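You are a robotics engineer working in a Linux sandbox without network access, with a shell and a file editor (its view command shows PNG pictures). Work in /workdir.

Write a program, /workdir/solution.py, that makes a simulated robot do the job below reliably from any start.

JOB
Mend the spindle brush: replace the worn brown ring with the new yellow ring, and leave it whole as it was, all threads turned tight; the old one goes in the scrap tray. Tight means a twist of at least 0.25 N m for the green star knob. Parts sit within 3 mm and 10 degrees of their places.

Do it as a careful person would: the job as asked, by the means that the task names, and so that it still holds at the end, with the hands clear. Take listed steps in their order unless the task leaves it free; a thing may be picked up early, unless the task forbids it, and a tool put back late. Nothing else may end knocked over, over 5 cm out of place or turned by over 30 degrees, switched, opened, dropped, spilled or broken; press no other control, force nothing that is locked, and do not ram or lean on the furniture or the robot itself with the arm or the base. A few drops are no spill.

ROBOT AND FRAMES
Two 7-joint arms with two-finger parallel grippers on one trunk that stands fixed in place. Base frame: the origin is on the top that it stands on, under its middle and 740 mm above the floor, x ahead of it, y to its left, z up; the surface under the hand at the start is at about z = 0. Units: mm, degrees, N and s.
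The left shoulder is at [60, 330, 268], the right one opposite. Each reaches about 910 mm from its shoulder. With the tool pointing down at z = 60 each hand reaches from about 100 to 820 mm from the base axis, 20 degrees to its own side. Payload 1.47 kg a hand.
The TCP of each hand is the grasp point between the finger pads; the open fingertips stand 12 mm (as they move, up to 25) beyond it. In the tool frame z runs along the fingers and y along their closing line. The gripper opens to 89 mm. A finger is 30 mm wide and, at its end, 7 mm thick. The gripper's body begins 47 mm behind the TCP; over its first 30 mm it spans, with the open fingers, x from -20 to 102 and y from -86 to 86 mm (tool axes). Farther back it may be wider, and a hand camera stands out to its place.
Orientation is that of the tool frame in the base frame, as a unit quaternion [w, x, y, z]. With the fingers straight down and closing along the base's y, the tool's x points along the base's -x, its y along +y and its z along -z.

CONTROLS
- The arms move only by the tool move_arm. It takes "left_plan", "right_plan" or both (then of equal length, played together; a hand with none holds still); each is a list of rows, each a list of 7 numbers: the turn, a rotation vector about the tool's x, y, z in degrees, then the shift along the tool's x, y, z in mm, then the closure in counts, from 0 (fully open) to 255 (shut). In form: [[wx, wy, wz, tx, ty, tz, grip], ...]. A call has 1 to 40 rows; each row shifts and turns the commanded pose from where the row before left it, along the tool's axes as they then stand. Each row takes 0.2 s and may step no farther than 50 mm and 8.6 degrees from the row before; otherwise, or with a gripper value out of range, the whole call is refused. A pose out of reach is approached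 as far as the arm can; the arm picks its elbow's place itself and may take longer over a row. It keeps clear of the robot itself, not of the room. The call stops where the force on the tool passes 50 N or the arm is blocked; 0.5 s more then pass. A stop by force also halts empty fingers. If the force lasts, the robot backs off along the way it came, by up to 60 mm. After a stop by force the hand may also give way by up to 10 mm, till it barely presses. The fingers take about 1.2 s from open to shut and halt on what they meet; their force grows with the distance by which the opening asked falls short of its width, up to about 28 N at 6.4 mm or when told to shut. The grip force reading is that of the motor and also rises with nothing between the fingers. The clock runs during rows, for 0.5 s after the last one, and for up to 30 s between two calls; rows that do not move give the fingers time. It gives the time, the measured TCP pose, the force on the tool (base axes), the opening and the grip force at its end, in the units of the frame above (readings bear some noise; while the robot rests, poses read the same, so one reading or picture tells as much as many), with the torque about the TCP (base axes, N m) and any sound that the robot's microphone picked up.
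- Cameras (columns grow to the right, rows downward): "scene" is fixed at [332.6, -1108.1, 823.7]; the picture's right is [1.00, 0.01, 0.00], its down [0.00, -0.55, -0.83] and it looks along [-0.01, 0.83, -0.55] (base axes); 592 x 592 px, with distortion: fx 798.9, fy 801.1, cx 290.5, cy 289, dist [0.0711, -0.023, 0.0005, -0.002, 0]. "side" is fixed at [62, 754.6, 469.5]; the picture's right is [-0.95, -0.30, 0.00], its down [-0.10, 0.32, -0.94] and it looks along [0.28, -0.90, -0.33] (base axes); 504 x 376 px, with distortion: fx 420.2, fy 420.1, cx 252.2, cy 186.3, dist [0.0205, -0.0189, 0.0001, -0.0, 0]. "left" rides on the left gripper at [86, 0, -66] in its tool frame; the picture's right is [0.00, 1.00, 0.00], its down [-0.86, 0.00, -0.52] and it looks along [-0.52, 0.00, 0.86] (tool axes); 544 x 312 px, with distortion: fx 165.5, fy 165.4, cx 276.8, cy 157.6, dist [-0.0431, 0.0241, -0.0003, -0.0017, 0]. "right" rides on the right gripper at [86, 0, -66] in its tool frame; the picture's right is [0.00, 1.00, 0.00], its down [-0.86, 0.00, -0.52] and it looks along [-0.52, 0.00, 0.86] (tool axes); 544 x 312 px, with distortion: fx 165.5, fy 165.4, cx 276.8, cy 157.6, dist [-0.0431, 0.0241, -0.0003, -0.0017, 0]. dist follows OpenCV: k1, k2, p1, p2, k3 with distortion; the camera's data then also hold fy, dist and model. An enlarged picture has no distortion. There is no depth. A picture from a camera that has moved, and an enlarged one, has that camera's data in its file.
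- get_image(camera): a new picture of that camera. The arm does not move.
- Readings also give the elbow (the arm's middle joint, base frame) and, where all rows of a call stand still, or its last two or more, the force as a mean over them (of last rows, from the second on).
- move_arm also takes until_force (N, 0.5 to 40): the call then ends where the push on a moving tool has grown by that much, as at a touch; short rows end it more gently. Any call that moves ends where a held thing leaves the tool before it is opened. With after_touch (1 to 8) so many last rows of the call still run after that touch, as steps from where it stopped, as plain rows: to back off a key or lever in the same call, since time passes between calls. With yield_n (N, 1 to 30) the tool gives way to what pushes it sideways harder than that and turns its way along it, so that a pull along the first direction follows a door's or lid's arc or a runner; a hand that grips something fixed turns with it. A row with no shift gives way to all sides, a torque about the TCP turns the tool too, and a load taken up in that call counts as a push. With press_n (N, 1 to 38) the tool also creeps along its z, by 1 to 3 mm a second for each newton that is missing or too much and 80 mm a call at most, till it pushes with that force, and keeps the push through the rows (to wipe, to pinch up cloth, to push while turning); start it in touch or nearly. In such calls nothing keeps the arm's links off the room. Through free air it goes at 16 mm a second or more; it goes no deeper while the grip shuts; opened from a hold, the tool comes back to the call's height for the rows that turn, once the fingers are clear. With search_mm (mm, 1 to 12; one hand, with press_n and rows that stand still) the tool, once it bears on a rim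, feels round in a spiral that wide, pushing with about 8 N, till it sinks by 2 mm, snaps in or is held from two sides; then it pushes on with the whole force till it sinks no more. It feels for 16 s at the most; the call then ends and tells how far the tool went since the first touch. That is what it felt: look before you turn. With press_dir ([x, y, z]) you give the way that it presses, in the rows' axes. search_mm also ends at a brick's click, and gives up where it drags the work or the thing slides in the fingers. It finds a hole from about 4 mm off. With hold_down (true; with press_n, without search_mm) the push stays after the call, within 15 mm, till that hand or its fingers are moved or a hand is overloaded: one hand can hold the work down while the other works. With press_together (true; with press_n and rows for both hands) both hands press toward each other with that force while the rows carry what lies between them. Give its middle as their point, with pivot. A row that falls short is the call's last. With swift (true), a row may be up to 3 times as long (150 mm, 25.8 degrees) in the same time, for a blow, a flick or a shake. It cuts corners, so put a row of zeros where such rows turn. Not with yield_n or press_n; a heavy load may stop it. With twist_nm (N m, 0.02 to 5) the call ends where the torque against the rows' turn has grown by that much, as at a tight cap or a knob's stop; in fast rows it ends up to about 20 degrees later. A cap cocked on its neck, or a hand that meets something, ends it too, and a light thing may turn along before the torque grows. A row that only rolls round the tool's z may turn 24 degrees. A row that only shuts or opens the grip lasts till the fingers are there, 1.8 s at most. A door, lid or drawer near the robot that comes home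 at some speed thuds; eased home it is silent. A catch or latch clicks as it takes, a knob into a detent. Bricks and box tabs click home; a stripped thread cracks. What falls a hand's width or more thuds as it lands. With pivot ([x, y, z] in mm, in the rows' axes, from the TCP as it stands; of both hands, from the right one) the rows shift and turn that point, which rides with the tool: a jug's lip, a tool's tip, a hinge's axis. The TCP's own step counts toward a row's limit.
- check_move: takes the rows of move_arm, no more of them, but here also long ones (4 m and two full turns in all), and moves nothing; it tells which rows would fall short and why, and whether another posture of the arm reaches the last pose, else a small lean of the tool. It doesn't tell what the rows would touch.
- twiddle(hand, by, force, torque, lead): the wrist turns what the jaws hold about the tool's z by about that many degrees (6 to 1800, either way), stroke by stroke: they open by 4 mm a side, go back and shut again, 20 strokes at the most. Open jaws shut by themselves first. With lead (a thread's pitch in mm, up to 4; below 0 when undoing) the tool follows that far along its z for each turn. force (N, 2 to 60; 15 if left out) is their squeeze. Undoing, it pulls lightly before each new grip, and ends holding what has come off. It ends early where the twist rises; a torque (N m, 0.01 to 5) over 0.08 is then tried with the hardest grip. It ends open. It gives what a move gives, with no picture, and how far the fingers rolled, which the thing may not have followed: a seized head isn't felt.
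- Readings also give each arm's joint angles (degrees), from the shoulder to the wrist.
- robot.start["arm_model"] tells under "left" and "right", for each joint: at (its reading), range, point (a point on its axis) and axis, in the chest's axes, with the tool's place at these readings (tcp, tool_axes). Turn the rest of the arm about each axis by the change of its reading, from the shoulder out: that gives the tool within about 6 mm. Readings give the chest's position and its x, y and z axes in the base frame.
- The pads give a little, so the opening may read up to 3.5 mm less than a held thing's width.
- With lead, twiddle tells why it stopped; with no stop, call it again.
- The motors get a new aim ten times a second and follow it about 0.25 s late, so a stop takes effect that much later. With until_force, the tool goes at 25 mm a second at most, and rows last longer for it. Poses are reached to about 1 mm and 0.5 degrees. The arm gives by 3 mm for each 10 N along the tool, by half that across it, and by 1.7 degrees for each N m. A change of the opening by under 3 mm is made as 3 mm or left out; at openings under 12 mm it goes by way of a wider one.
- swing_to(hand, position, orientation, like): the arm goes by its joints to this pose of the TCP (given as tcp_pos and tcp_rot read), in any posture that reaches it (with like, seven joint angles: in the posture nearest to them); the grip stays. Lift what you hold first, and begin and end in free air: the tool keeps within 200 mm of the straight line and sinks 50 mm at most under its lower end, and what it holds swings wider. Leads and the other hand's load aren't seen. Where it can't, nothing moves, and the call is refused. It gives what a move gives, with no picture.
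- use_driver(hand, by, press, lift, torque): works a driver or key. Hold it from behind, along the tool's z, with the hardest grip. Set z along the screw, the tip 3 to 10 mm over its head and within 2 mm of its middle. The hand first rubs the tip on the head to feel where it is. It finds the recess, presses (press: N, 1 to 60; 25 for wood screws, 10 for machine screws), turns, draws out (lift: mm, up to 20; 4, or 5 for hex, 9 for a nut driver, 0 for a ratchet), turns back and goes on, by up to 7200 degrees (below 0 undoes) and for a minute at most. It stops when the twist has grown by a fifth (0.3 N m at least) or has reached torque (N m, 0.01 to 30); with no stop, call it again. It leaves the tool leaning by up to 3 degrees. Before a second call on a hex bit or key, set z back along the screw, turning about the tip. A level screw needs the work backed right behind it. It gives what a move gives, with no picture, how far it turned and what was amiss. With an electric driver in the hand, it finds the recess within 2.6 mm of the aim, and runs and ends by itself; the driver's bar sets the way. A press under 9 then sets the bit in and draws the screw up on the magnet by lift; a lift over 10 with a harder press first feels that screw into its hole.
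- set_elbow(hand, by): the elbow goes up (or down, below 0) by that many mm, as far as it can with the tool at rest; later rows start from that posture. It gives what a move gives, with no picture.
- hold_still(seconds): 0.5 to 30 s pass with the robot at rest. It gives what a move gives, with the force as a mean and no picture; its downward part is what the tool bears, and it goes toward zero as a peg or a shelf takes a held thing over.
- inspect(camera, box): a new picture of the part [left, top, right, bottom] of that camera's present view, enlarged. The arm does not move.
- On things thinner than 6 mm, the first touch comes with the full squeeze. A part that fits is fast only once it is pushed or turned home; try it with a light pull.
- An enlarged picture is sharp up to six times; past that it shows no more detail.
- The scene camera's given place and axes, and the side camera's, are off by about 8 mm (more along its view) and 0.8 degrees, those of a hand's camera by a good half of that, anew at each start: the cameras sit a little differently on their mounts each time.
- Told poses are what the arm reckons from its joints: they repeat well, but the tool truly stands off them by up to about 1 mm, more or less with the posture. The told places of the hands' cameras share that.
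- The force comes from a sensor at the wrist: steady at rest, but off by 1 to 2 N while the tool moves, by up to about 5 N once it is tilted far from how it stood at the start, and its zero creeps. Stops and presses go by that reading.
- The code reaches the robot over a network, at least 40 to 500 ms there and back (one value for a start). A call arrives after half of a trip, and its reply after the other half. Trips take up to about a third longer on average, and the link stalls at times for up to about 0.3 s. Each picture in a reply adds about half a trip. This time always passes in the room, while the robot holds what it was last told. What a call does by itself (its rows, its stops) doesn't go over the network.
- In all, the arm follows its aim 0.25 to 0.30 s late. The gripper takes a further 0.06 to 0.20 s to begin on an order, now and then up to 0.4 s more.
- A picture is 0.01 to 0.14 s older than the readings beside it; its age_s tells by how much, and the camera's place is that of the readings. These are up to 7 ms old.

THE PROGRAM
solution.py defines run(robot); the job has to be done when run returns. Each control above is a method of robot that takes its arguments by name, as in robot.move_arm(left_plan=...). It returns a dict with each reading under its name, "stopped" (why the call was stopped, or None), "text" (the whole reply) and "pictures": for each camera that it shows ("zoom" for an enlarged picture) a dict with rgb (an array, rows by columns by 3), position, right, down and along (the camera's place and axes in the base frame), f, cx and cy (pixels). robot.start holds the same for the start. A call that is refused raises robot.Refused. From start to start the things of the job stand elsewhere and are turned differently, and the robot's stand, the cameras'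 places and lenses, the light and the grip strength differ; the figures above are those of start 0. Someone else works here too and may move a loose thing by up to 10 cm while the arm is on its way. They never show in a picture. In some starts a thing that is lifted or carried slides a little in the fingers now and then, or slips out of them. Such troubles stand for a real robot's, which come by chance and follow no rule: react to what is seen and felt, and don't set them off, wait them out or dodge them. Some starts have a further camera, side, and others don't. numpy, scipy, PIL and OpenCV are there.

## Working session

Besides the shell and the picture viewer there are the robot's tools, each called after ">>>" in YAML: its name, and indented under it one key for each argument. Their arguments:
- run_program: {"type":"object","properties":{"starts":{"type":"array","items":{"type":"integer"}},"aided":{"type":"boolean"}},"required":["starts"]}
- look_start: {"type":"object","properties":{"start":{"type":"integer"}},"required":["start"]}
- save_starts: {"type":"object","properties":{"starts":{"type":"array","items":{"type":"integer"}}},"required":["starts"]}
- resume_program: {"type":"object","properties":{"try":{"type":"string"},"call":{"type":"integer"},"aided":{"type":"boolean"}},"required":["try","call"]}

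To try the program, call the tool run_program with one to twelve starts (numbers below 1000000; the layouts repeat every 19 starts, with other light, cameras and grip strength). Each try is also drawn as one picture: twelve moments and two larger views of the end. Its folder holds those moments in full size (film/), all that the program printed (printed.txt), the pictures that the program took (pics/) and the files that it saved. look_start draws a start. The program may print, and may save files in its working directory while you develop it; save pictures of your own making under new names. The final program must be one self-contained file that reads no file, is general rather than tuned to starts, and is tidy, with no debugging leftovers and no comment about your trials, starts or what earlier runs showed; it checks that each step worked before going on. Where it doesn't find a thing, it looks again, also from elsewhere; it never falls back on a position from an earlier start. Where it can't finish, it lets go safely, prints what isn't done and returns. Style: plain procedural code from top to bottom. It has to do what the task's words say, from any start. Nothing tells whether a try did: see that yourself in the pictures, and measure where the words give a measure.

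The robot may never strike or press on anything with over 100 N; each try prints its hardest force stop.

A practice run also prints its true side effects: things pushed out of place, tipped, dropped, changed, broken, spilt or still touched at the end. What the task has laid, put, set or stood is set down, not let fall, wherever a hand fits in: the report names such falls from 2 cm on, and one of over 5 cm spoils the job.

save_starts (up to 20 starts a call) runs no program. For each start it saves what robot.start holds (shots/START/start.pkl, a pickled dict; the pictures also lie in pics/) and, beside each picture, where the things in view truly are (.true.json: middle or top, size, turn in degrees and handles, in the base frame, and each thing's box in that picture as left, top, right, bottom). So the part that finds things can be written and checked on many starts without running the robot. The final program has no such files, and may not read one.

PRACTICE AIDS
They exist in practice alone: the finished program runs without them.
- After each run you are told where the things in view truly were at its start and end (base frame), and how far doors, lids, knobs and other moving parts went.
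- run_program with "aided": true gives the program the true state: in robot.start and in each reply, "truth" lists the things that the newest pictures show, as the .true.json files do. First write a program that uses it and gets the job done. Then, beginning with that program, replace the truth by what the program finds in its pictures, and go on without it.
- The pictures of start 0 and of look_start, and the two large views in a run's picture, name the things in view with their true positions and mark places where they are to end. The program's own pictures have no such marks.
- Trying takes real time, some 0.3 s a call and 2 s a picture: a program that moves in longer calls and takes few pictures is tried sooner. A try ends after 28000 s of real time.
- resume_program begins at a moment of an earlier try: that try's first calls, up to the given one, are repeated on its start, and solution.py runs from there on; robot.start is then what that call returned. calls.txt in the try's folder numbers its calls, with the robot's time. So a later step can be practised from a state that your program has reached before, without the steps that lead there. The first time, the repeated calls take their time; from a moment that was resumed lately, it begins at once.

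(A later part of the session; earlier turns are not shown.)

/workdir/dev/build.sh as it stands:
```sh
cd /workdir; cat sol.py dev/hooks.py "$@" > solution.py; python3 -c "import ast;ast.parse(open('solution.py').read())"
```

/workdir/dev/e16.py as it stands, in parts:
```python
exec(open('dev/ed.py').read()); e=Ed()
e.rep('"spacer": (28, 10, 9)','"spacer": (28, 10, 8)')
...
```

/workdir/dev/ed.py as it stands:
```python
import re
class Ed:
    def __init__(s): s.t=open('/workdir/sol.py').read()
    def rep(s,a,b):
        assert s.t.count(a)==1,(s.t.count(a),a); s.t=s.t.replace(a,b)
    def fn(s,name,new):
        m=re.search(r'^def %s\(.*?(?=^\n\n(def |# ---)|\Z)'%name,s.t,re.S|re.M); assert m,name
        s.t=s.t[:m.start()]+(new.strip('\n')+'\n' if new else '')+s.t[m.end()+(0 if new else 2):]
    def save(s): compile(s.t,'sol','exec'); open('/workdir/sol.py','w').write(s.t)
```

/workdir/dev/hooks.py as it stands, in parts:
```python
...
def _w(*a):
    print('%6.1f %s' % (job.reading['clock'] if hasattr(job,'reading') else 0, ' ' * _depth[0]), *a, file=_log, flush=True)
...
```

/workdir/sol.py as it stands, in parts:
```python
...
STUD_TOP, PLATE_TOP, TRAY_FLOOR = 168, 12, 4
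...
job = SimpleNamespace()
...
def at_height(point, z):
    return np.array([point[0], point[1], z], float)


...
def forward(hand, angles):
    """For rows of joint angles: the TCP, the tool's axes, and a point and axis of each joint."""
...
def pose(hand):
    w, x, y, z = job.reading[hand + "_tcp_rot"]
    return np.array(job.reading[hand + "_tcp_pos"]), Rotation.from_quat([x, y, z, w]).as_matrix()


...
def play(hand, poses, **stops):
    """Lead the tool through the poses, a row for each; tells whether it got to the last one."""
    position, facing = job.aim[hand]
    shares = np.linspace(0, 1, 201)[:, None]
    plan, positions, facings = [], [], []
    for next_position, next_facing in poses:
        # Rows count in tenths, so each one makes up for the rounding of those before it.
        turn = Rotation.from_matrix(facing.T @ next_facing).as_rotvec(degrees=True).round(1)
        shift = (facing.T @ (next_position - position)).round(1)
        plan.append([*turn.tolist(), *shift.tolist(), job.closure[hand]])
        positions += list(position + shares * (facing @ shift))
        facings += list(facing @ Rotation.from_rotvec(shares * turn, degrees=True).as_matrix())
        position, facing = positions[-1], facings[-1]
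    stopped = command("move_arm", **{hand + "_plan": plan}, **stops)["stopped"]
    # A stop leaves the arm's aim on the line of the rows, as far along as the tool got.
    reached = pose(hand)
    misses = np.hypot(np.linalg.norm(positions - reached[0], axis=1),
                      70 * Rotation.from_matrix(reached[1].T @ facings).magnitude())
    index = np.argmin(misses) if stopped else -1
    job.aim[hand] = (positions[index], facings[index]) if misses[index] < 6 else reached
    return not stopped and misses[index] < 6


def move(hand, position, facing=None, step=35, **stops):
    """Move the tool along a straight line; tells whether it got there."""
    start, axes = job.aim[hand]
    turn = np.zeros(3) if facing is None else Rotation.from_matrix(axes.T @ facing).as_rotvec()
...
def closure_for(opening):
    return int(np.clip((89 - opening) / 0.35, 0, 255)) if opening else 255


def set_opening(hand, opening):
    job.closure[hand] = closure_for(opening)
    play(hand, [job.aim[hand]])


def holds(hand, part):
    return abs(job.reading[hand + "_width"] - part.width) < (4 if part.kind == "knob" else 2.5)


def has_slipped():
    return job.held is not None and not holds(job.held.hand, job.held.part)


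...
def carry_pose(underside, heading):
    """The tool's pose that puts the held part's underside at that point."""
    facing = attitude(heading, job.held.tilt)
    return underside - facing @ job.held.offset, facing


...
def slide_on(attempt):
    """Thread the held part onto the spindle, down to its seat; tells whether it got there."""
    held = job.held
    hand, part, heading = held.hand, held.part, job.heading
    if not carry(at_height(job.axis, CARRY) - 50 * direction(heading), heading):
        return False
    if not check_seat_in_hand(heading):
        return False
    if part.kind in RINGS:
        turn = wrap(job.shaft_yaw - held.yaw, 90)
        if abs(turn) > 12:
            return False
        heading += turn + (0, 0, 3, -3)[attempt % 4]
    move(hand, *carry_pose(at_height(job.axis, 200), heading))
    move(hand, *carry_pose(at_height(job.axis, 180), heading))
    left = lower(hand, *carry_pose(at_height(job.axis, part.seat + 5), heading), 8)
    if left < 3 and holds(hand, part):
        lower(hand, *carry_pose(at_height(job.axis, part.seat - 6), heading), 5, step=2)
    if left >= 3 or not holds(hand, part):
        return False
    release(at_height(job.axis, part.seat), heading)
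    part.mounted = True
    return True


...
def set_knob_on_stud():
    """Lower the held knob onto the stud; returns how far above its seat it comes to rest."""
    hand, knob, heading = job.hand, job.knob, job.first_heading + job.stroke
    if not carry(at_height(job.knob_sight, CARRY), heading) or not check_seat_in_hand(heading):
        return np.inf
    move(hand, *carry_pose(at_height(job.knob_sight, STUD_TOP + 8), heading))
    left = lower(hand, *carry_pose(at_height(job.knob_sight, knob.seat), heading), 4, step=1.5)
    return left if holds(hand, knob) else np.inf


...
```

View /workdir/runs/036_start78/film.png

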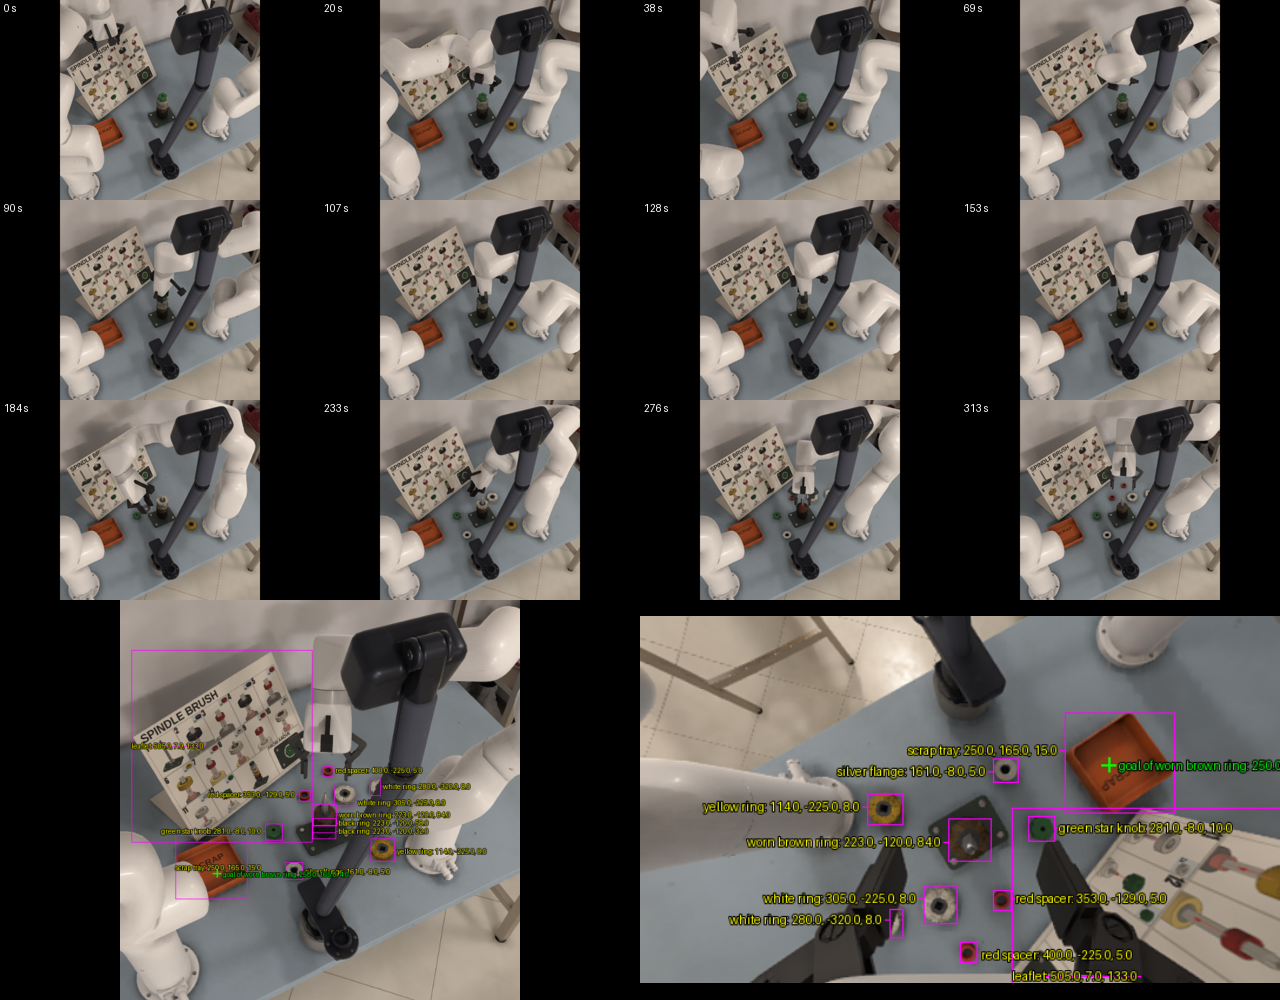

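```bash
cd /workdir && python3 - <<'EOF'
exec(open('dev/ed.py').read()); e=Ed()
e.rep('''    job.aim[hand] = (positions[index], facings[index]) if misses[index] < 6 else reached
    return not stopped and misses[index] < 6
''','''    job.aim[hand] = (positions[index], facings[index]) if misses[index] < 6 else reached
    if has_slipped() and job.closure[job.held.hand] == closure_for(0):
        # Fingers that have lost their part must not clamp the spindle in its place.
        set_opening(job.held.hand, job.held.part.width + 20)
        return False
    return not stopped and misses[index] < 6
''')
e.rep('''    move(hand, *carry_pose(at_height(job.axis, 200), heading))
    move(hand, *carry_pose(at_height(job.axis, 180), heading))
''','''    if not all(move(hand, *carry_pose(at_height(job.axis, z), heading)) for z in (200, 180)):
        return False
''')
e.rep('''    move(hand, *carry_pose(at_height(job.knob_sight, STUD_TOP + 8), heading))
''','''    if not move(hand, *carry_pose(at_height(job.knob_sight, STUD_TOP + 8), heading)):
        return np.inf
''')
e.save()
EOF
cat > dev/t_slip.py <<'EOF'

# test aid: emulate slips at random moments of a hold
_rng = np.random.default_rng()
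_command2 = command
_P = 0.09
def command(name, **k):
    held = getattr(job, 'held', None)
    if not held or job.closure[held.hand] != 255 or not holds(held.hand, held.part) or name not in ('move_arm', 'swing_to') or 'twist_nm' in k:
        return _command2(name, **k)
    hand = held.hand; key = hand + '_plan'
    if (name == 'move_arm' and (key not in k or np.abs(np.array(k[key])[:, 3:6]).sum() < 3)) or (name == 'swing_to' and k['hand'] != hand) or _rng.random() > _P:
        return _command2(name, **k)
    if name == 'move_arm':
        k[key] = k[key][:_rng.integers(1, len(k[key]) + 1)]
        r = _command2(name, **k)
    else:
        now = np.array(job.reading[hand + '_joint angles']); mid = now + _rng.uniform(0.1, 1) * (np.array(k['like']) - now)
        tcp, facing = forward(hand, mid[None])[:2]; x, y, z, w = Rotation.from_matrix(facing[0]).as_quat().tolist()
        r = _command2(name, hand=hand, position=tcp[0].tolist(), orientation=[w, x, y, z], like=mid.tolist())
    _w('#### SLIP', held.part.name, pose(hand)[0])
    _command2('move_arm', **{key: [[0] * 6 + [closure_for(held.part.width + 8)]] * 2})
    r = dict(_command2('move_arm', **{key: [[0] * 6 + [255]]}))
    r['stopped'] = 'emulated slip'
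    return r
EOF
sh dev/build.sh
```

```text
(no output)
```

>>> run_program:
  starts: [78]

```text
start 78: the program ran to its end; ended at 658 s after 340 calls; force stops 0; side effects: none; picture: runs/037_start78/film.png
truly, at the start (base frame, mm): black ring middle [223.0, -120.0, 32.0], turned -90.0 degrees; black ring middle [223.0, -120.0, 58.0], turned -90.0 degrees; red spacer middle [223.0, -120.0, 71.0], turned -90.0 degrees; yellow ring middle [114.0, -225.0, 8.0], turned 139.0 degrees; red spacer middle [223.0, -120.0, 97.0], turned -90.0 degrees; white ring middle [223.0, -120.0, 110.0], turned -90.0 degrees; red spacer middle [223.0, -120.0, 123.0], turned -90.0 degrees; white ring middle [223.0, -120.0, 136.0], turned -90.0 degrees; silver flange middle [223.0, -120.0, 149.0], turned -90.0 degrees; green star knob middle [223.0, -120.0, 164.0], turned -90.0 degrees; worn brown ring middle [223.0, -120.0, 84.0], turned -90.0 degrees; brush scrap top [250.0, 165.0, 4.0], turned -87.0 degrees; leaflet middle [505.0, 7.0, 133.0], turned -70.0 degrees; scrap tray middle [250.0, 165.0, 15.0], turned -87.0 degrees
truly, at the end (base frame, mm): black ring middle [223.0, -120.0, 32.0], turned -90.0 degrees; black ring middle [223.0, -120.0, 58.0], turned -90.0 degrees; red spacer middle [223.0, -120.0, 71.0], turned -90.0 degrees; yellow ring middle [223.0, -120.0, 84.0], turned -90.0 degrees; red spacer middle [223.0, -120.0, 97.0], turned -105.0 degrees; white ring middle [223.0, -120.0, 110.0], turned -90.0 degrees; red spacer middle [224.0, -120.0, 123.0], turned -90.0 degrees; white ring middle [223.0, -120.0, 136.0], turned -91.0 degrees; silver flange middle [224.0, -120.0, 149.0], turned -75.0 degrees; green star knob middle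 [223.0, -120.0, 164.0], turned 126.0 degrees; worn brown ring middle [247.0, 165.0, 12.0], turned -90.0 degrees; brush scrap top [250.0, 165.0, 4.0], turned -87.0 degrees
The brush is mended and the worn ring is in the scrap tray.
```

```bash
cd /workdir && grep -v "likeness\|> rest\|< measure" runs/037_start78/log.txt | grep -A22 "> scrap" | cut -c1-200; sh dev/build.sh dev/t_slip.py
```

```text
 293.9  > scrap brown ring
 293.9   < choose_grip brown ring [249.5 160.5   4. ] ((right,_,35),(left,_,35),(right,_,-30),(left,_,-30)) = (right,105,35) 
 293.9   > take brown ring 
 295.9    . 154 sw r [ 225.5 -121.5  242. ] F [-0.1  0.3  0.4] Mz 0.02 w 48.0 J 27 -29 0 144 28 86 -131 
 297.3    . 155 mo r [ 224.6 -122.2  212. ] F [0.  0.2 0.3] Mz 0.02 w 74.8 J 27 -27 0 148 29 81 -134 
 302.3     . 156 mo r [ 224.8 -121.8  102.6] F [-0.3  0.4  0.4] Mz 0.04 w 74.8 J 29 -13 0 156 34 62 -144 
 302.3    < lower right [ 224.9 -121.8  103. ] _ 8 = -0.36 
 304.3    . 157 mo r [ 224.8 -121.9  102.7] F [0.  0.4 0.7] Mz 0.04 w 56.0 J 29 -13 0 156 34 62 -144 
 306.9    . 158 mo r [ 224.9 -122.1  242.8] F [-0.1  0.3  0. ] Mz 0.02 w 56.0 J 26 -29 0 144 28 86 -132 
 306.9   < choose_grip brown ring [249.5 160.5   4. ] ((right,_,35)) = (right,150,35) 
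 306.9   > look_at_tray right 150
 308.9    . 159 sw r [338.1 109.4 241.6] F [0.2 0.1 0.1] Mz 0.03 w 56.0 J 41 16 3 99 33 79 -117 
 308.9    . 160 get_image
 308.9   > set_down [246.  164.8   4. ] 150
 310.5    . 161 sw r [248.2 163.8 242. ] F [-0.2  0.2  0. ] Mz 0.0 w 56.0 J 53 12 3 105 37 71 -109 
 312.8    . 162 mo r [248.7 163.5  62.9] F [0.3 0.4 0.1] Mz 0.05 w 56.0 J 53 28 4 113 44 51 -125 
 314.4     . 163 mo r [248.  163.8  38.7] F [0.1 0.3 0.1] Mz 0.04 w 56.0 J 53 31 5 112 46 49 -127 
 314.4    < lower right [248.2 163.5  38.7] _ 4 = 0.00 
 316.2     . 164 mo r [248.3 163.7  31.2] F [0.  0.4 0.6] Mz 0.04 w 56.0 J 53 32 5 112 46 48 -128 stopped in row 7 (right hand): the force on the tool changed by as much as was asked; the commanded po
 317.4     . 165 mo r [248.5 163.7  31.2] F [0.  0.7 1.4] Mz 0.02 w 56.0 J 53 32 5 112 46 48 -128 stopped in row 3 (right hand): the force on the tool changed by as much as was asked; the commanded po
 317.4    < lower right [248.2 163.5  22.7] _ 4 = 8.50 
 318.6    . 166 mo r [248.4 163.7  31.1] F [-0.1  0.2  0.5] Mz 0.01 w 68.8 J 53 32 5 112 46 48 -128 
 322.2    . 167 mo r [248.4 163.6 243.5] F [-0.3  0.1  0.3] Mz -0.01 w 68.8 J 50 12 6 105 36 70 -109 
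```

>>> run_program:
  starts: [0,1,3,4,6,7,8,10,11,13,15,18]
  aided: true

```text
start 0: the program ran to its end; ended at 823 s after 368 calls; force stops 0; side effects: none; picture: runs/038_start0/film.png
truly, at the start (base frame, mm): black ring middle [223.0, -120.0, 32.0], turned -90.0 degrees; black ring middle [223.0, -120.0, 58.0], turned -90.0 degrees; yellow ring middle [201.0, -216.0, 8.0], turned -39.0 degrees; red spacer middle [223.0, -120.0, 97.0], turned -90.0 degrees; white ring middle [223.0, -120.0, 110.0], turned -90.0 degrees; red spacer middle [223.0, -120.0, 123.0], turned -90.0 degrees; white ring middle [223.0, -120.0, 136.0], turned -90.0 degrees; silver flange middle [223.0, -120.0, 149.0], turned -90.0 degrees; green star knob middle [223.0, -120.0, 164.0], turned -90.0 degrees; worn brown ring middle [223.0, -120.0, 84.0], turned -90.0 degrees; brush scrap top [250.0, 165.0, 4.0], turned -87.0 degrees; leaflet middle [574.0, -201.0, 133.0], turned -94.0 degrees; scrap tray middle [250.0, 165.0, 15.0], turned -87.0 degrees
truly, at the end (base frame, mm): black ring middle [223.0, -120.0, 32.0], turned -90.0 degrees; black ring middle [223.0, -120.0, 58.0], turned -90.0 degrees; yellow ring middle [223.0, -120.0, 84.0], turned 0.0 degrees; red spacer middle [223.0, -120.0, 97.0], turned -75.0 degrees; white ring middle [223.0, -120.0, 110.0], turned -90.0 degrees; red spacer middle [223.0, -120.0, 123.0], turned -90.0 degrees; white ring middle [223.0, -120.0, 136.0], turned -90.0 degrees; silver flange middle [224.0, -120.0, 149.0], turned -90.0 degrees; green star knob middle [223.0, -120.0, 164.0], turned 128.0 degrees; worn brown ring middle [247.0, 167.0, 12.0], turned -90.0 degrees; brush scrap top [250.0, 165.0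, 4.0], turned -87.0 degrees
The brush is mended and the worn ring is in the scrap tray.

start 1: the program ran to its end; ended at 896 s after 463 calls; force stops 0; side effects: none; picture: runs/038_start1/film.png
truly, at the start (base frame, mm): black ring middle [223.0, -120.0, 32.0], turned -90.0 degrees; black ring middle [223.0, -120.0, 58.0], turned -90.0 degrees; yellow ring middle [259.0, -17.0, 8.0], turned -35.0 degrees; red spacer middle [223.0, -120.0, 97.0], turned -90.0 degrees; white ring middle [223.0, -120.0, 110.0], turned -90.0 degrees; red spacer middle [223.0, -120.0, 123.0], turned -90.0 degrees; white ring middle [223.0, -120.0, 136.0], turned -90.0 degrees; silver flange middle [223.0, -120.0, 149.0], turned -90.0 degrees; green star knob middle [223.0, -120.0, 164.0], turned -90.0 degrees; worn brown ring middle [223.0, -120.0, 84.0], turned -90.0 degrees; brush scrap top [250.0, 165.0, 4.0], turned -87.0 degrees; leaflet middle [556.0, -96.0, 133.0], turned -100.0 degrees
truly, at the end (base frame, mm): black ring middle [223.0, -120.0, 32.0], turned -90.0 degrees; black ring middle [223.0, -120.0, 58.0], turned -90.0 degrees; red spacer middle [223.0, -120.0, 71.0], turned -90.0 degrees; yellow ring middle [223.0, -120.0, 84.0], turned -90.0 degrees; red spacer middle [223.0, -121.0, 97.0], turned -39.0 degrees; white ring middle [223.0, -120.0, 110.0], turned -90.0 degrees; red spacer middle [223.0, -121.0, 123.0], turned -135.0 degrees; white ring middle [223.0, -120.0, 136.0], turned -90.0 degrees; silver flange middle [224.0, -120.0, 149.0], turned -135.0 degrees; green star knob middle [223.0, -120.0, 164.0], turned 48.0 degrees; worn brown ring middle [250.0, 161.0, 12.0], turned -16.0 degrees; brush scrap top [250.0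, 165.0, 4.0], turned -87.0 degrees
The brush is mended and the worn ring is in the scrap tray.

start 3: the program ran to its end; ended at 1365 s after 770 calls; force stops 1, the hardest at 50 N; side effects: brush knob on the floor; picture: runs/038_start3/film.png
truly, at the start (base frame, mm): black ring middle [223.0, 130.0, 32.0], turned -90.0 degrees; black ring middle [223.0, 130.0, 58.0], turned -90.0 degrees; red spacer middle [223.0, 130.0, 71.0], turned -90.0 degrees; yellow ring middle [274.0, -61.0, 8.0], turned 77.0 degrees; red spacer middle [223.0, 130.0, 97.0], turned -90.0 degrees; white ring middle [223.0, 130.0, 110.0], turned -90.0 degrees; red spacer middle [223.0, 130.0, 123.0], turned -90.0 degrees; white ring middle [223.0, 130.0, 136.0], turned -90.0 degrees; silver flange middle [223.0, 130.0, 149.0], turned -90.0 degrees; green star knob middle [223.0, 130.0, 164.0], turned -90.0 degrees; worn brown ring middle [223.0, 130.0, 84.0], turned -90.0 degrees; brush scrap top [250.0, 415.0, 4.0], turned -87.0 degrees; leaflet middle [581.0, 30.0, 133.0], turned -88.0 degrees
truly, at the end (base frame, mm): black ring middle [223.0, 130.0, 32.0], turned -90.0 degrees; red spacer middle [223.0, 130.0, 45.0], turned -90.0 degrees; black ring middle [223.0, 130.0, 58.0], turned -90.0 degrees; red spacer middle [223.0, 130.0, 71.0], turned -90.0 degrees; yellow ring middle [223.0, 130.0, 84.0], turned 88.0 degrees; red spacer middle [223.0, 130.0, 96.0], turned -107.0 degrees; white ring middle [223.0, 130.0, 109.0], turned 91.0 degrees; red spacer middle [223.0, 129.0, 122.0], turned -75.0 degrees; white ring middle [223.0, 130.0, 135.0], turned -90.0 degrees; silver flange middle [224.0, 130.0, 148.0], turned -105.0 degrees; green star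 knob middle [78.0, 48.0, -730.0], turned -175.0 degrees; worn brown ring middle [248.0, 419.0, 12.0], turned 46.0 degrees; brush scrap top [250.0, 417.0, 4.0], turned -87.0 degrees; leaflet middle [581.0, 30.0, 133.0], turned -88.0 degrees
Stopped: the knob is lost.
Not done: the brush is not whole; the knob is not tight.

start 4: the program ran to its end; ended at 1080 s after 610 calls; force stops 0; side effects: none; picture: runs/038_start4/film.png
truly, at the start (base frame, mm): black ring middle [173.0, 130.0, 32.0], turned -90.0 degrees; red spacer middle [173.0, 130.0, 45.0], turned -90.0 degrees; black ring middle [173.0, 130.0, 58.0], turned -90.0 degrees; red spacer middle [173.0, 130.0, 71.0], turned -90.0 degrees; yellow ring middle [236.0, 42.0, 8.0], turned 146.0 degrees; red spacer middle [173.0, 130.0, 97.0], turned -90.0 degrees; white ring middle [173.0, 130.0, 110.0], turned -90.0 degrees; red spacer middle [173.0, 130.0, 123.0], turned -90.0 degrees; white ring middle [173.0, 130.0, 136.0], turned -90.0 degrees; silver flange middle [173.0, 130.0, 149.0], turned -90.0 degrees; green star knob middle [173.0, 130.0, 164.0], turned -90.0 degrees; worn brown ring middle [173.0, 130.0, 84.0], turned -90.0 degrees; brush scrap top [200.0, 415.0, 4.0], turned -87.0 degrees; scrap tray middle [200.0, 415.0, 15.0], turned -87.0 degrees
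truly, at the end (base frame, mm): black ring middle [173.0, 130.0, 32.0], turned -90.0 degrees; red spacer middle [173.0, 130.0, 45.0], turned -90.0 degrees; black ring middle [173.0, 130.0, 58.0], turned -89.0 degrees; red spacer middle [173.0, 130.0, 71.0], turned -89.0 degrees; yellow ring middle [173.0, 130.0, 84.0], turned -93.0 degrees; red spacer middle [173.0, 130.0, 96.0], turned -90.0 degrees; white ring middle [173.0, 130.0, 109.0], turned -90.0 degrees; red spacer middle [173.0, 130.0, 122.0], turned -47.0 degrees; white ring middle [173.0, 130.0, 135.0], turned -90.0 degrees; silver flange middle [173.0, 131.0, 148.0], turned -74.0 degrees; green star knob middle [190.0, 320.0, 10.0], turned -121.0 degrees; worn brown ring middle [199.0, 417.0, 12.0], turned 0.0 degrees; brush scrap top [200.0, 415.0, 4.0], turned -87.0 degrees; scrap tray middle [200.0, 415.0, 15.0], turned -87.0 degrees
Stopped: there is no room to grip the knob.
Not done: the brush is not whole; the knob is not tight.

start 6: the program ran to its end; ended at 692 s after 405 calls; force stops 0; side effects: brush worn on the floor; brush worn was dropped, not set down; picture: runs/038_start6/film.png
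truly, at the start (base frame, mm): black ring middle [223.0, 180.0, 32.0], turned -90.0 degrees; black ring middle [223.0, 180.0, 58.0], turned -90.0 degrees; yellow ring middle [56.0, 108.0, 8.0], turned 105.0 degrees; white ring middle [223.0, 180.0, 110.0], turned -90.0 degrees; white ring middle [223.0, 180.0, 136.0], turned -90.0 degrees; silver flange middle [223.0, 180.0, 149.0], turned -90.0 degrees; green star knob middle [223.0, 180.0, 164.0], turned -90.0 degrees; worn brown ring middle [223.0, 180.0, 84.0], turned -90.0 degrees; brush scrap top [250.0, 465.0, 4.0], turned -87.0 degrees; leaflet middle [484.0, 70.0, 133.0], turned -80.0 degrees; scrap tray middle [250.0, 465.0, 15.0], turned -87.0 degrees
truly, at the end (base frame, mm): black ring middle [223.0, 180.0, 32.0], turned -90.0 degrees; black ring middle [223.0, 180.0, 58.0], turned -90.0 degrees; red spacer middle [223.0, 180.0, 71.0], turned -90.0 degrees; yellow ring middle [56.0, 108.0, 8.0], turned 105.0 degrees; red spacer middle [376.0, 353.0, 5.0], turned 0.0 degrees; white ring middle [162.0, -55.0, 8.0], turned -60.0 degrees; red spacer middle [257.0, -31.0, 5.0], turned -90.0 degrees; white ring middle [185.0, 40.0, 8.0], turned -90.0 degrees; silver flange middle [279.0, 306.0, 5.0], turned -39.0 degrees; green star knob middle [281.0, 63.0, 10.0], turned -86.0 degrees; worn brown ring middle [-331.0, 1132.0, -712.0], turned -72.0 degrees; brush scrap top [250.0, 465.0, 4.0], turned -87.0 degrees
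Stopped: the brown ring is lost.
Not done: the brown ring is not in the scrap tray; the yellow ring is not on the spindle; the brush is not whole; the knob is not tight.

start 7: the program ran to its end; ended at 559 s after 266 calls; force stops 0; side effects: brush spacer2 on the floor; picture: runs/038_start7/film.png
truly, at the start (base frame, mm): black ring middle [214.0, 182.0, 32.0], turned -135.0 degrees; black ring middle [214.0, 182.0, 58.0], turned -135.0 degrees; yellow ring middle [5.0, 213.0, 8.0], turned 122.0 degrees; white ring middle [214.0, 182.0, 110.0], turned -135.0 degrees; white ring middle [214.0, 182.0, 136.0], turned -135.0 degrees; silver flange middle [214.0, 182.0, 149.0], turned -135.0 degrees; green star knob middle [214.0, 182.0, 164.0], turned -135.0 degrees; worn brown ring middle [214.0, 182.0, 84.0], turned -135.0 degrees; brush scrap top [435.0, 364.0, 4.0], turned -132.0 degrees; leaflet middle [437.0, 10.0, 133.0], turned -133.0 degrees; scrap tray middle [435.0, 364.0, 15.0], turned -132.0 degrees
truly, at the end (base frame, mm): black ring middle [214.0, 182.0, 32.0], turned -135.0 degrees; black ring middle [214.0, 182.0, 58.0], turned -135.0 degrees; red spacer middle [214.0, 182.0, 71.0], turned -135.0 degrees; yellow ring middle [214.0, 182.0, 84.0], turned -135.0 degrees; white ring middle [303.0, 471.0, 8.0], turned -105.0 degrees; red spacer middle [255.0, 400.0, 5.0], turned -105.0 degrees; white ring middle [184.0, 40.0, 8.0], turned 135.0 degrees; silver flange middle [280.0, 304.0, 5.0], turned -105.0 degrees; green star knob middle [352.0, 185.0, 10.0], turned -44.0 degrees; worn brown ring middle [436.0, 367.0, 12.0], turned -120.0 degrees; brush scrap top [435.0, 364.0, 4.0], turned -132.0 degrees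; leaflet middle [437.0, 10.0, 133.0], turned -133.0 degrees; scrap tray middle [435.0, 364.0, 15.0], turned -132.0 degrees
Stopped: there is no room to grip the lower spacer.
Not done: the brush is not whole; the knob is not tight.

start 8: the program ran to its end; ended at 400 s after 223 calls; force stops 5, the hardest at 81 N; side effects: none; picture: runs/038_start8/film.png
truly, at the start (base frame, mm): black ring middle [223.0, -120.0, 32.0], turned -90.0 degrees; black ring middle [223.0, -120.0, 58.0], turned -90.0 degrees; yellow ring middle [224.0, -245.0, 8.0], turned 175.0 degrees; red spacer middle [223.0, -120.0, 97.0], turned -90.0 degrees; white ring middle [223.0, -120.0, 110.0], turned -90.0 degrees; red spacer middle [223.0, -120.0, 123.0], turned -90.0 degrees; white ring middle [223.0, -120.0, 136.0], turned -90.0 degrees; silver flange middle [223.0, -120.0, 149.0], turned -90.0 degrees; green star knob middle [223.0, -120.0, 164.0], turned -90.0 degrees; worn brown ring middle [223.0, -120.0, 84.0], turned -90.0 degrees; brush scrap top [250.0, 165.0, 4.0], turned -87.0 degrees; leaflet middle [543.0, -142.0, 133.0], turned -90.0 degrees; scrap tray middle [250.0, 165.0, 15.0], turned -87.0 degrees
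truly, at the end (base frame, mm): black ring middle [223.0, -120.0, 32.0], turned -90.0 degrees; black ring middle [223.0, -120.0, 58.0], turned -90.0 degrees; yellow ring middle [224.0, -245.0, 8.0], turned 175.0 degrees; red spacer middle [223.0, -120.0, 96.0], turned -90.0 degrees; white ring middle [223.0, -120.0, 109.0], turned -90.0 degrees; red spacer middle [223.0, -120.0, 122.0], turned -90.0 degrees; white ring middle [223.0, -120.0, 135.0], turned -90.0 degrees; silver flange middle [223.0, -119.0, 148.0], turned -88.0 degrees; green star knob middle [285.0, -7.0, 10.0], turned -57.0 degrees; worn brown ring middle [223.0, -120.0, 84.0], turned -90.0 degrees; brush scrap top [250.0, 165.0, 4.0], turned -87.0 degrees
Stopped: the flange is lost.
Not done: the brown ring is not in the scrap tray; the yellow ring is not on the spindle; the brush is not whole; the knob is not tight.

start 10: the program ran to its end; ended at 386 s after 195 calls; force stops 0; side effects: none; picture: runs/038_start10/film.png
truly, at the start (base frame, mm): black ring middle [223.0, 30.0, 32.0], turned -90.0 degrees; black ring middle [223.0, 30.0, 58.0], turned -90.0 degrees; yellow ring middle [152.0, -139.0, 8.0], turned 95.0 degrees; white ring middle [223.0, 30.0, 110.0], turned -90.0 degrees; white ring middle [223.0, 30.0, 136.0], turned -90.0 degrees; silver flange middle [223.0, 30.0, 149.0], turned -90.0 degrees; green star knob middle [223.0, 30.0, 164.0], turned -90.0 degrees; worn brown ring middle [223.0, 30.0, 84.0], turned -90.0 degrees; brush scrap top [250.0, 315.0, 4.0], turned -87.0 degrees; leaflet middle [585.0, 125.0, 133.0], turned -86.0 degrees; scrap tray middle [250.0, 315.0, 15.0], turned -87.0 degrees
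truly, at the end (base frame, mm): black ring middle [223.0, 30.0, 32.0], turned -90.0 degrees; black ring middle [223.0, 30.0, 58.0], turned -90.0 degrees; red spacer middle [223.0, 30.0, 71.0], turned -90.0 degrees; yellow ring middle [223.0, 30.0, 84.0], turned 90.0 degrees; white ring middle [269.0, -137.0, 8.0], turned -64.0 degrees; red spacer middle [328.0, 111.0, 5.0], turned -30.0 degrees; white ring middle [328.0, -57.0, 8.0], turned -30.0 degrees; silver flange middle [232.0, 132.0, 5.0], turned -68.0 degrees; green star knob middle [366.0, 38.0, 10.0], turned -66.0 degrees; worn brown ring middle [252.0, 311.0, 12.0], turned -30.0 degrees; brush scrap top [250.0, 315.0, 4.0], turned -87.0 degrees; scrap tray middle [250.0, 315.0, 15.0], turned -87.0 degrees; leaflet middle [585.0, 125.0, 133.0], turned -86.0 degrees
Stopped: there is no room to grip the lower spacer.
Not done: the brush is not whole; the knob is not tight.

start 11: the program ran to its end; ended at 429 s after 204 calls; force stops 0; side effects: none; picture: runs/038_start11/film.png
truly, at the start (base frame, mm): black ring middle [223.0, 80.0, 32.0], turned -90.0 degrees; red spacer middle [223.0, 80.0, 45.0], turned -90.0 degrees; black ring middle [223.0, 80.0, 58.0], turned -90.0 degrees; yellow ring middle [122.0, -191.0, 8.0], turned -108.0 degrees; red spacer middle [223.0, 80.0, 97.0], turned -90.0 degrees; white ring middle [223.0, 80.0, 110.0], turned -90.0 degrees; red spacer middle [223.0, 80.0, 123.0], turned -90.0 degrees; white ring middle [223.0, 80.0, 136.0], turned -90.0 degrees; silver flange middle [223.0, 80.0, 149.0], turned -90.0 degrees; green star knob middle [223.0, 80.0, 164.0], turned -90.0 degrees; worn brown ring middle [223.0, 80.0, 84.0], turned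 -90.0 degrees; brush scrap top [250.0, 365.0, 4.0], turned -87.0 degrees; leaflet middle [498.0, -34.0, 133.0], turned -87.0 degrees
truly, at the end (base frame, mm): black ring middle [223.0, 80.0, 32.0], turned -90.0 degrees; red spacer middle [223.0, 80.0, 45.0], turned -90.0 degrees; black ring middle [223.0, 80.0, 58.0], turned -90.0 degrees; red spacer middle [223.0, 80.0, 71.0], turned -90.0 degrees; yellow ring middle [178.0, -304.0, 8.0], turned -86.0 degrees; red spacer middle [208.0, 208.0, 5.0], turned -90.0 degrees; white ring middle [304.0, -128.0, 8.0], turned -150.0 degrees; red spacer middle [304.0, 184.0, 5.0], turned -120.0 degrees; white ring middle [208.0, -104.0, 8.0], turned -120.0 degrees; silver flange middle [160.0, -32.0, 5.0], turned -120.0 degrees; green star knob middle [280.0, -32.0, 10.0], turned -61.0 degrees; worn brown ring middle [248.0, 367.0, 12.0], turned -106.0 degrees; brush scrap top [250.0, 365.0, 4.0], turned -87.0 degrees
Stopped: the right hand cannot rise.
Not done: the yellow ring is not on the spindle; the brush is not whole; the knob is not tight.

start 13: the program ran to its end; ended at 800 s after 348 calls; force stops 0; side effects: none; picture: runs/038_start13/film.png
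truly, at the start (base frame, mm): black ring middle [285.0, 252.0, 32.0], turned -135.0 degrees; black ring middle [285.0, 252.0, 58.0], turned -135.0 degrees; yellow ring middle [79.0, 93.0, 8.0], turned 31.0 degrees; white ring middle [285.0, 252.0, 110.0], turned -135.0 degrees; white ring middle [285.0, 252.0, 136.0], turned -135.0 degrees; silver flange middle [285.0, 252.0, 149.0], turned -135.0 degrees; green star knob middle [285.0, 252.0, 164.0], turned -135.0 degrees; worn brown ring middle [285.0, 252.0, 84.0], turned -135.0 degrees; brush scrap top [506.0, 435.0, 4.0], turned -132.0 degrees; leaflet middle [395.0, 37.0, 133.0], turned -138.0 degrees
truly, at the end (base frame, mm): black ring middle [285.0, 252.0, 32.0], turned -135.0 degrees; black ring middle [285.0, 252.0, 58.0], turned -135.0 degrees; red spacer middle [285.0, 252.0, 71.0], turned -135.0 degrees; yellow ring middle [285.0, 252.0, 84.0], turned 45.0 degrees; red spacer middle [285.0, 252.0, 97.0], turned -135.0 degrees; white ring middle [285.0, 252.0, 110.0], turned -135.0 degrees; red spacer middle [285.0, 252.0, 123.0], turned -135.0 degrees; white ring middle [286.0, 252.0, 136.0], turned -135.0 degrees; silver flange middle [286.0, 252.0, 149.0], turned -135.0 degrees; green star knob middle [285.0, 252.0, 164.0], turned -24.0 degrees; worn brown ring middle [508.0, 431.0, 12.0], turned -90.0 degrees; brush scrap top [506.0, 435.0, 4.0], turned -132.0 degrees
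The brush is mended and the worn ring is in the scrap tray.

start 15: the program ran to its end; ended at 1183 s after 605 calls; force stops 3, the hardest at 66 N; side effects: brush flange on the floor; picture: runs/038_start15/film.png
truly, at the start (base frame, mm): black ring middle [173.0, 180.0, 32.0], turned -90.0 degrees; red spacer middle [173.0, 180.0, 45.0], turned -90.0 degrees; black ring middle [173.0, 180.0, 58.0], turned -90.0 degrees; red spacer middle [173.0, 180.0, 71.0], turned -90.0 degrees; yellow ring middle [207.0, 65.0, 8.0], turned -177.0 degrees; red spacer middle [173.0, 180.0, 97.0], turned -90.0 degrees; white ring middle [173.0, 180.0, 110.0], turned -90.0 degrees; red spacer middle [173.0, 180.0, 123.0], turned -90.0 degrees; white ring middle [173.0, 180.0, 136.0], turned -90.0 degrees; silver flange middle [173.0, 180.0, 149.0], turned -90.0 degrees; green star knob middle [173.0, 180.0, 164.0], turned -90.0 degrees; worn brown ring middle [173.0, 180.0, 84.0], turned -90.0 degrees; brush scrap top [200.0, 465.0, 4.0], turned -87.0 degrees; leaflet middle [557.0, 237.0, 133.0], turned -89.0 degrees; scrap tray middle [200.0, 465.0, 15.0], turned -87.0 degrees
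truly, at the end (base frame, mm): black ring middle [173.0, 180.0, 32.0], turned -90.0 degrees; red spacer middle [173.0, 180.0, 45.0], turned -90.0 degrees; black ring middle [173.0, 180.0, 58.0], turned -90.0 degrees; red spacer middle [173.0, 180.0, 71.0], turned -90.0 degrees; yellow ring middle [173.0, 180.0, 84.0], turned -180.0 degrees; red spacer middle [173.0, 180.0, 96.0], turned -90.0 degrees; white ring middle [173.0, 180.0, 109.0], turned 180.0 degrees; red spacer middle [174.0, 180.0, 122.0], turned -90.0 degrees; white ring middle [173.0, 180.0, 135.0], turned -91.0 degrees; silver flange middle [-577.0, 70.0, -735.0], turned -120.0 degrees; green star knob middle [305.0, 136.0, 10.0], turned -42.0 degrees; worn brown ring middle [198.0, 468.0, 12.0], turned -30.0 degrees; brush scrap top [200.0, 465.0, 4.0], turned -87.0 degrees
Stopped: the flange is lost.
Not done: the brush is not whole; the knob is not tight.

start 18: the program ran to its end; ended at 917 s after 496 calls; force stops 0; side effects: none; picture: runs/038_start18/film.png
truly, at the start (base frame, mm): black ring middle [223.0, 130.0, 32.0], turned -90.0 degrees; black ring middle [223.0, 130.0, 58.0], turned -90.0 degrees; yellow ring middle [250.0, -26.0, 8.0], turned 57.0 degrees; white ring middle [223.0, 130.0, 110.0], turned -90.0 degrees; red spacer middle [223.0, 130.0, 123.0], turned -90.0 degrees; white ring middle [223.0, 130.0, 136.0], turned -90.0 degrees; silver flange middle [223.0, 130.0, 149.0], turned -90.0 degrees; green star knob middle [223.0, 130.0, 164.0], turned -90.0 degrees; worn brown ring middle [223.0, 130.0, 84.0], turned -90.0 degrees; brush scrap top [250.0, 415.0, 4.0], turned -87.0 degrees; scrap tray middle [250.0, 415.0, 15.0], turned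 -87.0 degrees; leaflet middle [508.0, 230.0, 133.0], turned -104.0 degrees
truly, at the end (base frame, mm): black ring middle [223.0, 130.0, 32.0], turned -90.0 degrees; black ring middle [223.0, 130.0, 58.0], turned -90.0 degrees; red spacer middle [223.0, 130.0, 71.0], turned -90.0 degrees; yellow ring middle [223.0, 130.0, 84.0], turned 90.0 degrees; red spacer middle [223.0, 130.0, 96.0], turned -45.0 degrees; white ring middle [223.0, 130.0, 109.0], turned -90.0 degrees; red spacer middle [222.0, 130.0, 122.0], turned 113.0 degrees; white ring middle [223.0, 130.0, 135.0], turned 90.0 degrees; silver flange middle [223.0, 131.0, 148.0], turned -92.0 degrees; green star knob middle [156.0, 15.0, 10.0], turned -126.0 degrees; worn brown ring middle [249.0, 417.0, 12.0], turned -45.0 degrees; brush scrap top [250.0, 415.0, 4.0], turned -87.0 degrees
Stopped: the flange is lost.
Not done: the brush is not whole; the knob is not tight.
```

```bash
cd /workdir && for d in runs/038_start*; do echo "== $d $(grep -c '#### SLIP' $d/log.txt) slips; $(head -1 $d/printed.txt)"; grep '#### SLIP' $d/log.txt | sed 's/#### SLIP//; s/  */ /g' | tr '\n' ';'; echo; done
```

```text
== runs/038_start0 4 slips; The brush is mended and the worn ring is in the scrap tray.
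 240.0 upper white ring [ 304. -227.3 59.3]; 270.4 upper spacer [164.6 -7.8 65.3]; 627.5 knob [ 223.4 -121. 195.7]; 645.0 knob [279.9 -8.2 36.5];
== runs/038_start1 11 slips; The brush is mended and the worn ring is in the scrap tray.
 230.3 upper white ring [352.3 -5.6 40. ]; 246.4 upper white ring [400.2 42.5 39.8]; 272.3 upper spacer [ 307.7 -221.8 33.5]; 296.7 lower white ring [188.9 -56.4 258.4]; 344.1 lower spacer [ 284.1 -318.4 29.9]; 366.6 brown ring [ 225.6 -120.2 228.6]; 466.9 lower spacer [ 227.5 -120. 190.1]; 489.4 lower spacer [ 268.1 -121. 245. ]; 525.3 lower spacer [ 227.3 -120.8 121.2]; 550.9 lower white ring [ 225.5 -119.6 206.9]; 736.0 knob [ 222.8 -120.6 188.1];
== runs/038_start10 4 slips; Stopped: there is no room to grip the lower spacer.
 178.9 knob [351.5 39.6 63.1]; 208.4 flange [237.7 133.8 249.6]; 282.5 lower white ring [ 257.5 -125.5 174.8]; 307.1 lower spacer [185.1 88.2 253.8];
== runs/038_start11 1 slips; Stopped: the right hand cannot rise.
 386.4 yellow ring [ 98.4 -146.8 238.5];
== runs/038_start13 1 slips; The brush is mended and the worn ring is in the scrap tray.
 401.0 brown ring [508.6 433.5 32.1];
== runs/038_start15 12 slips; Stopped: the flange is lost.
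 225.4 upper white ring [301.5 38.3 39.6]; 283.3 upper spacer [116.4 63.7 29.9]; 314.7 lower white ring [156.3 159. 303.1]; 433.9 yellow ring [171.8 177.7 103.2]; 514.0 lower white ring [181. -12.2 32.5]; 550.1 lower white ring [128.2 84.9 226.7]; 680.5 upper white ring [171.5 178.3 226.7]; 708.8 upper white ring [171.4 178.6 207.5]; 739.9 upper white ring [171.7 177.9 169.6]; 797.4 flange [158.7 155.2 235.7]; 844.6 flange [141.9 134.3 240.7]; 921.7 flange [130.7 144.2 170.9];
== runs/038_start18 8 slips; Stopped: the flange is lost.
 201.6 flange [306.1 228.4 34.7]; 225.8 upper white ring [349.7 -33.1 129.8]; 352.6 brown ring [249.7 414.6 31.9]; 467.2 lower white ring [220.7 127.8 207. ]; 517.6 upper spacer [198.1 59.1 242.8]; 573.8 upper spacer [189.2 22. 42.3]; 644.3 upper white ring [307. -6. 244.6]; 728.1 flange [220.7 127.5 228.4];
== runs/038_start3 16 slips; Stopped: the knob is lost.
 226.4 upper white ring [222. 126.7 242.6]; 245.8 upper white ring [221.9 127. 242.8]; 266.7 upper white ring [222.5 125.1 292.6]; 359.5 lower white ring [181.1 -80.5 27.2]; 383.5 lower spacer [396.3 230.1 109.4]; 411.8 brown ring [272.8 340.6 243.4]; 513.7 lower spacer [220.1 125.6 229.3]; 631.4 lower white ring [221.6 126.4 128.6]; 702.7 upper white ring [324.6 196.6 83.7]; 751.1 upper white ring [222.2 127.8 154.3]; 810.3 knob [275.2 125.4 246.8]; 850.4 knob [282.8 11.3 43. ]; 954.6 knob [352. 125.4 113.8];1058.2 knob [272. 36.3 247.7];1121.8 knob [288.4 31.2 201.4];1176.1 knob [ 64.9 150.6 158.9];
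== runs/038_start4 14 slips; Stopped: there is no room to grip the knob.
 179.8 knob [303.8 112.2 85.1]; 219.9 flange [280.9 204.1 29.3]; 264.3 upper spacer [324. 39.4 154.7]; 381.1 yellow ring [171.1 129.1 148. ]; 402.0 yellow ring [171.3 129.4 168.9]; 459.4 yellow ring [133.7 -80.6 240.9]; 489.9 yellow ring [ 161.9 -126.5 27.5]; 518.1 yellow ring [171.3 128.6 207.3]; 648.8 upper spacer [200.5 64.8 238.6]; 773.8 knob [303.2 110.7 40.3]; 852.2 knob [304. 39.7 39.4]; 953.3 knob [162.4 -12.2 220.6];1016.2 knob [173.1 131. 193.6];1042.9 knob [172.8 131.3 242.4];
== runs/038_start6 6 slips; Stopped: the brown ring is lost.
 203.6 flange [279.9 307.5 64.3]; 242.2 upper white ring [186.2 41.5 27.5]; 264.6 upper spacer [260.5 -29.4 65.9]; 295.6 lower white ring [225.1 180.9 214.7]; 365.2 brown ring [224.4 181.2 172.8]; 389.9 brown ring [174. 505.5 242. ];
== runs/038_start7 4 slips; Stopped: there is no room to grip the lower spacer.
 188.0 knob [214.4 182. 219.5]; 357.7 lower spacer [213.2 177.3 243. ]; 400.6 lower spacer [170.4 166.2 305. ]; 477.0 yellow ring [ 2.1 212.2 142.3];
== runs/038_start8 2 slips; Stopped: the flange is lost.
 177.2 knob [280.1 -7.9 62.5]; 205.7 flange [ 226.6 -119.5 229.1];
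```

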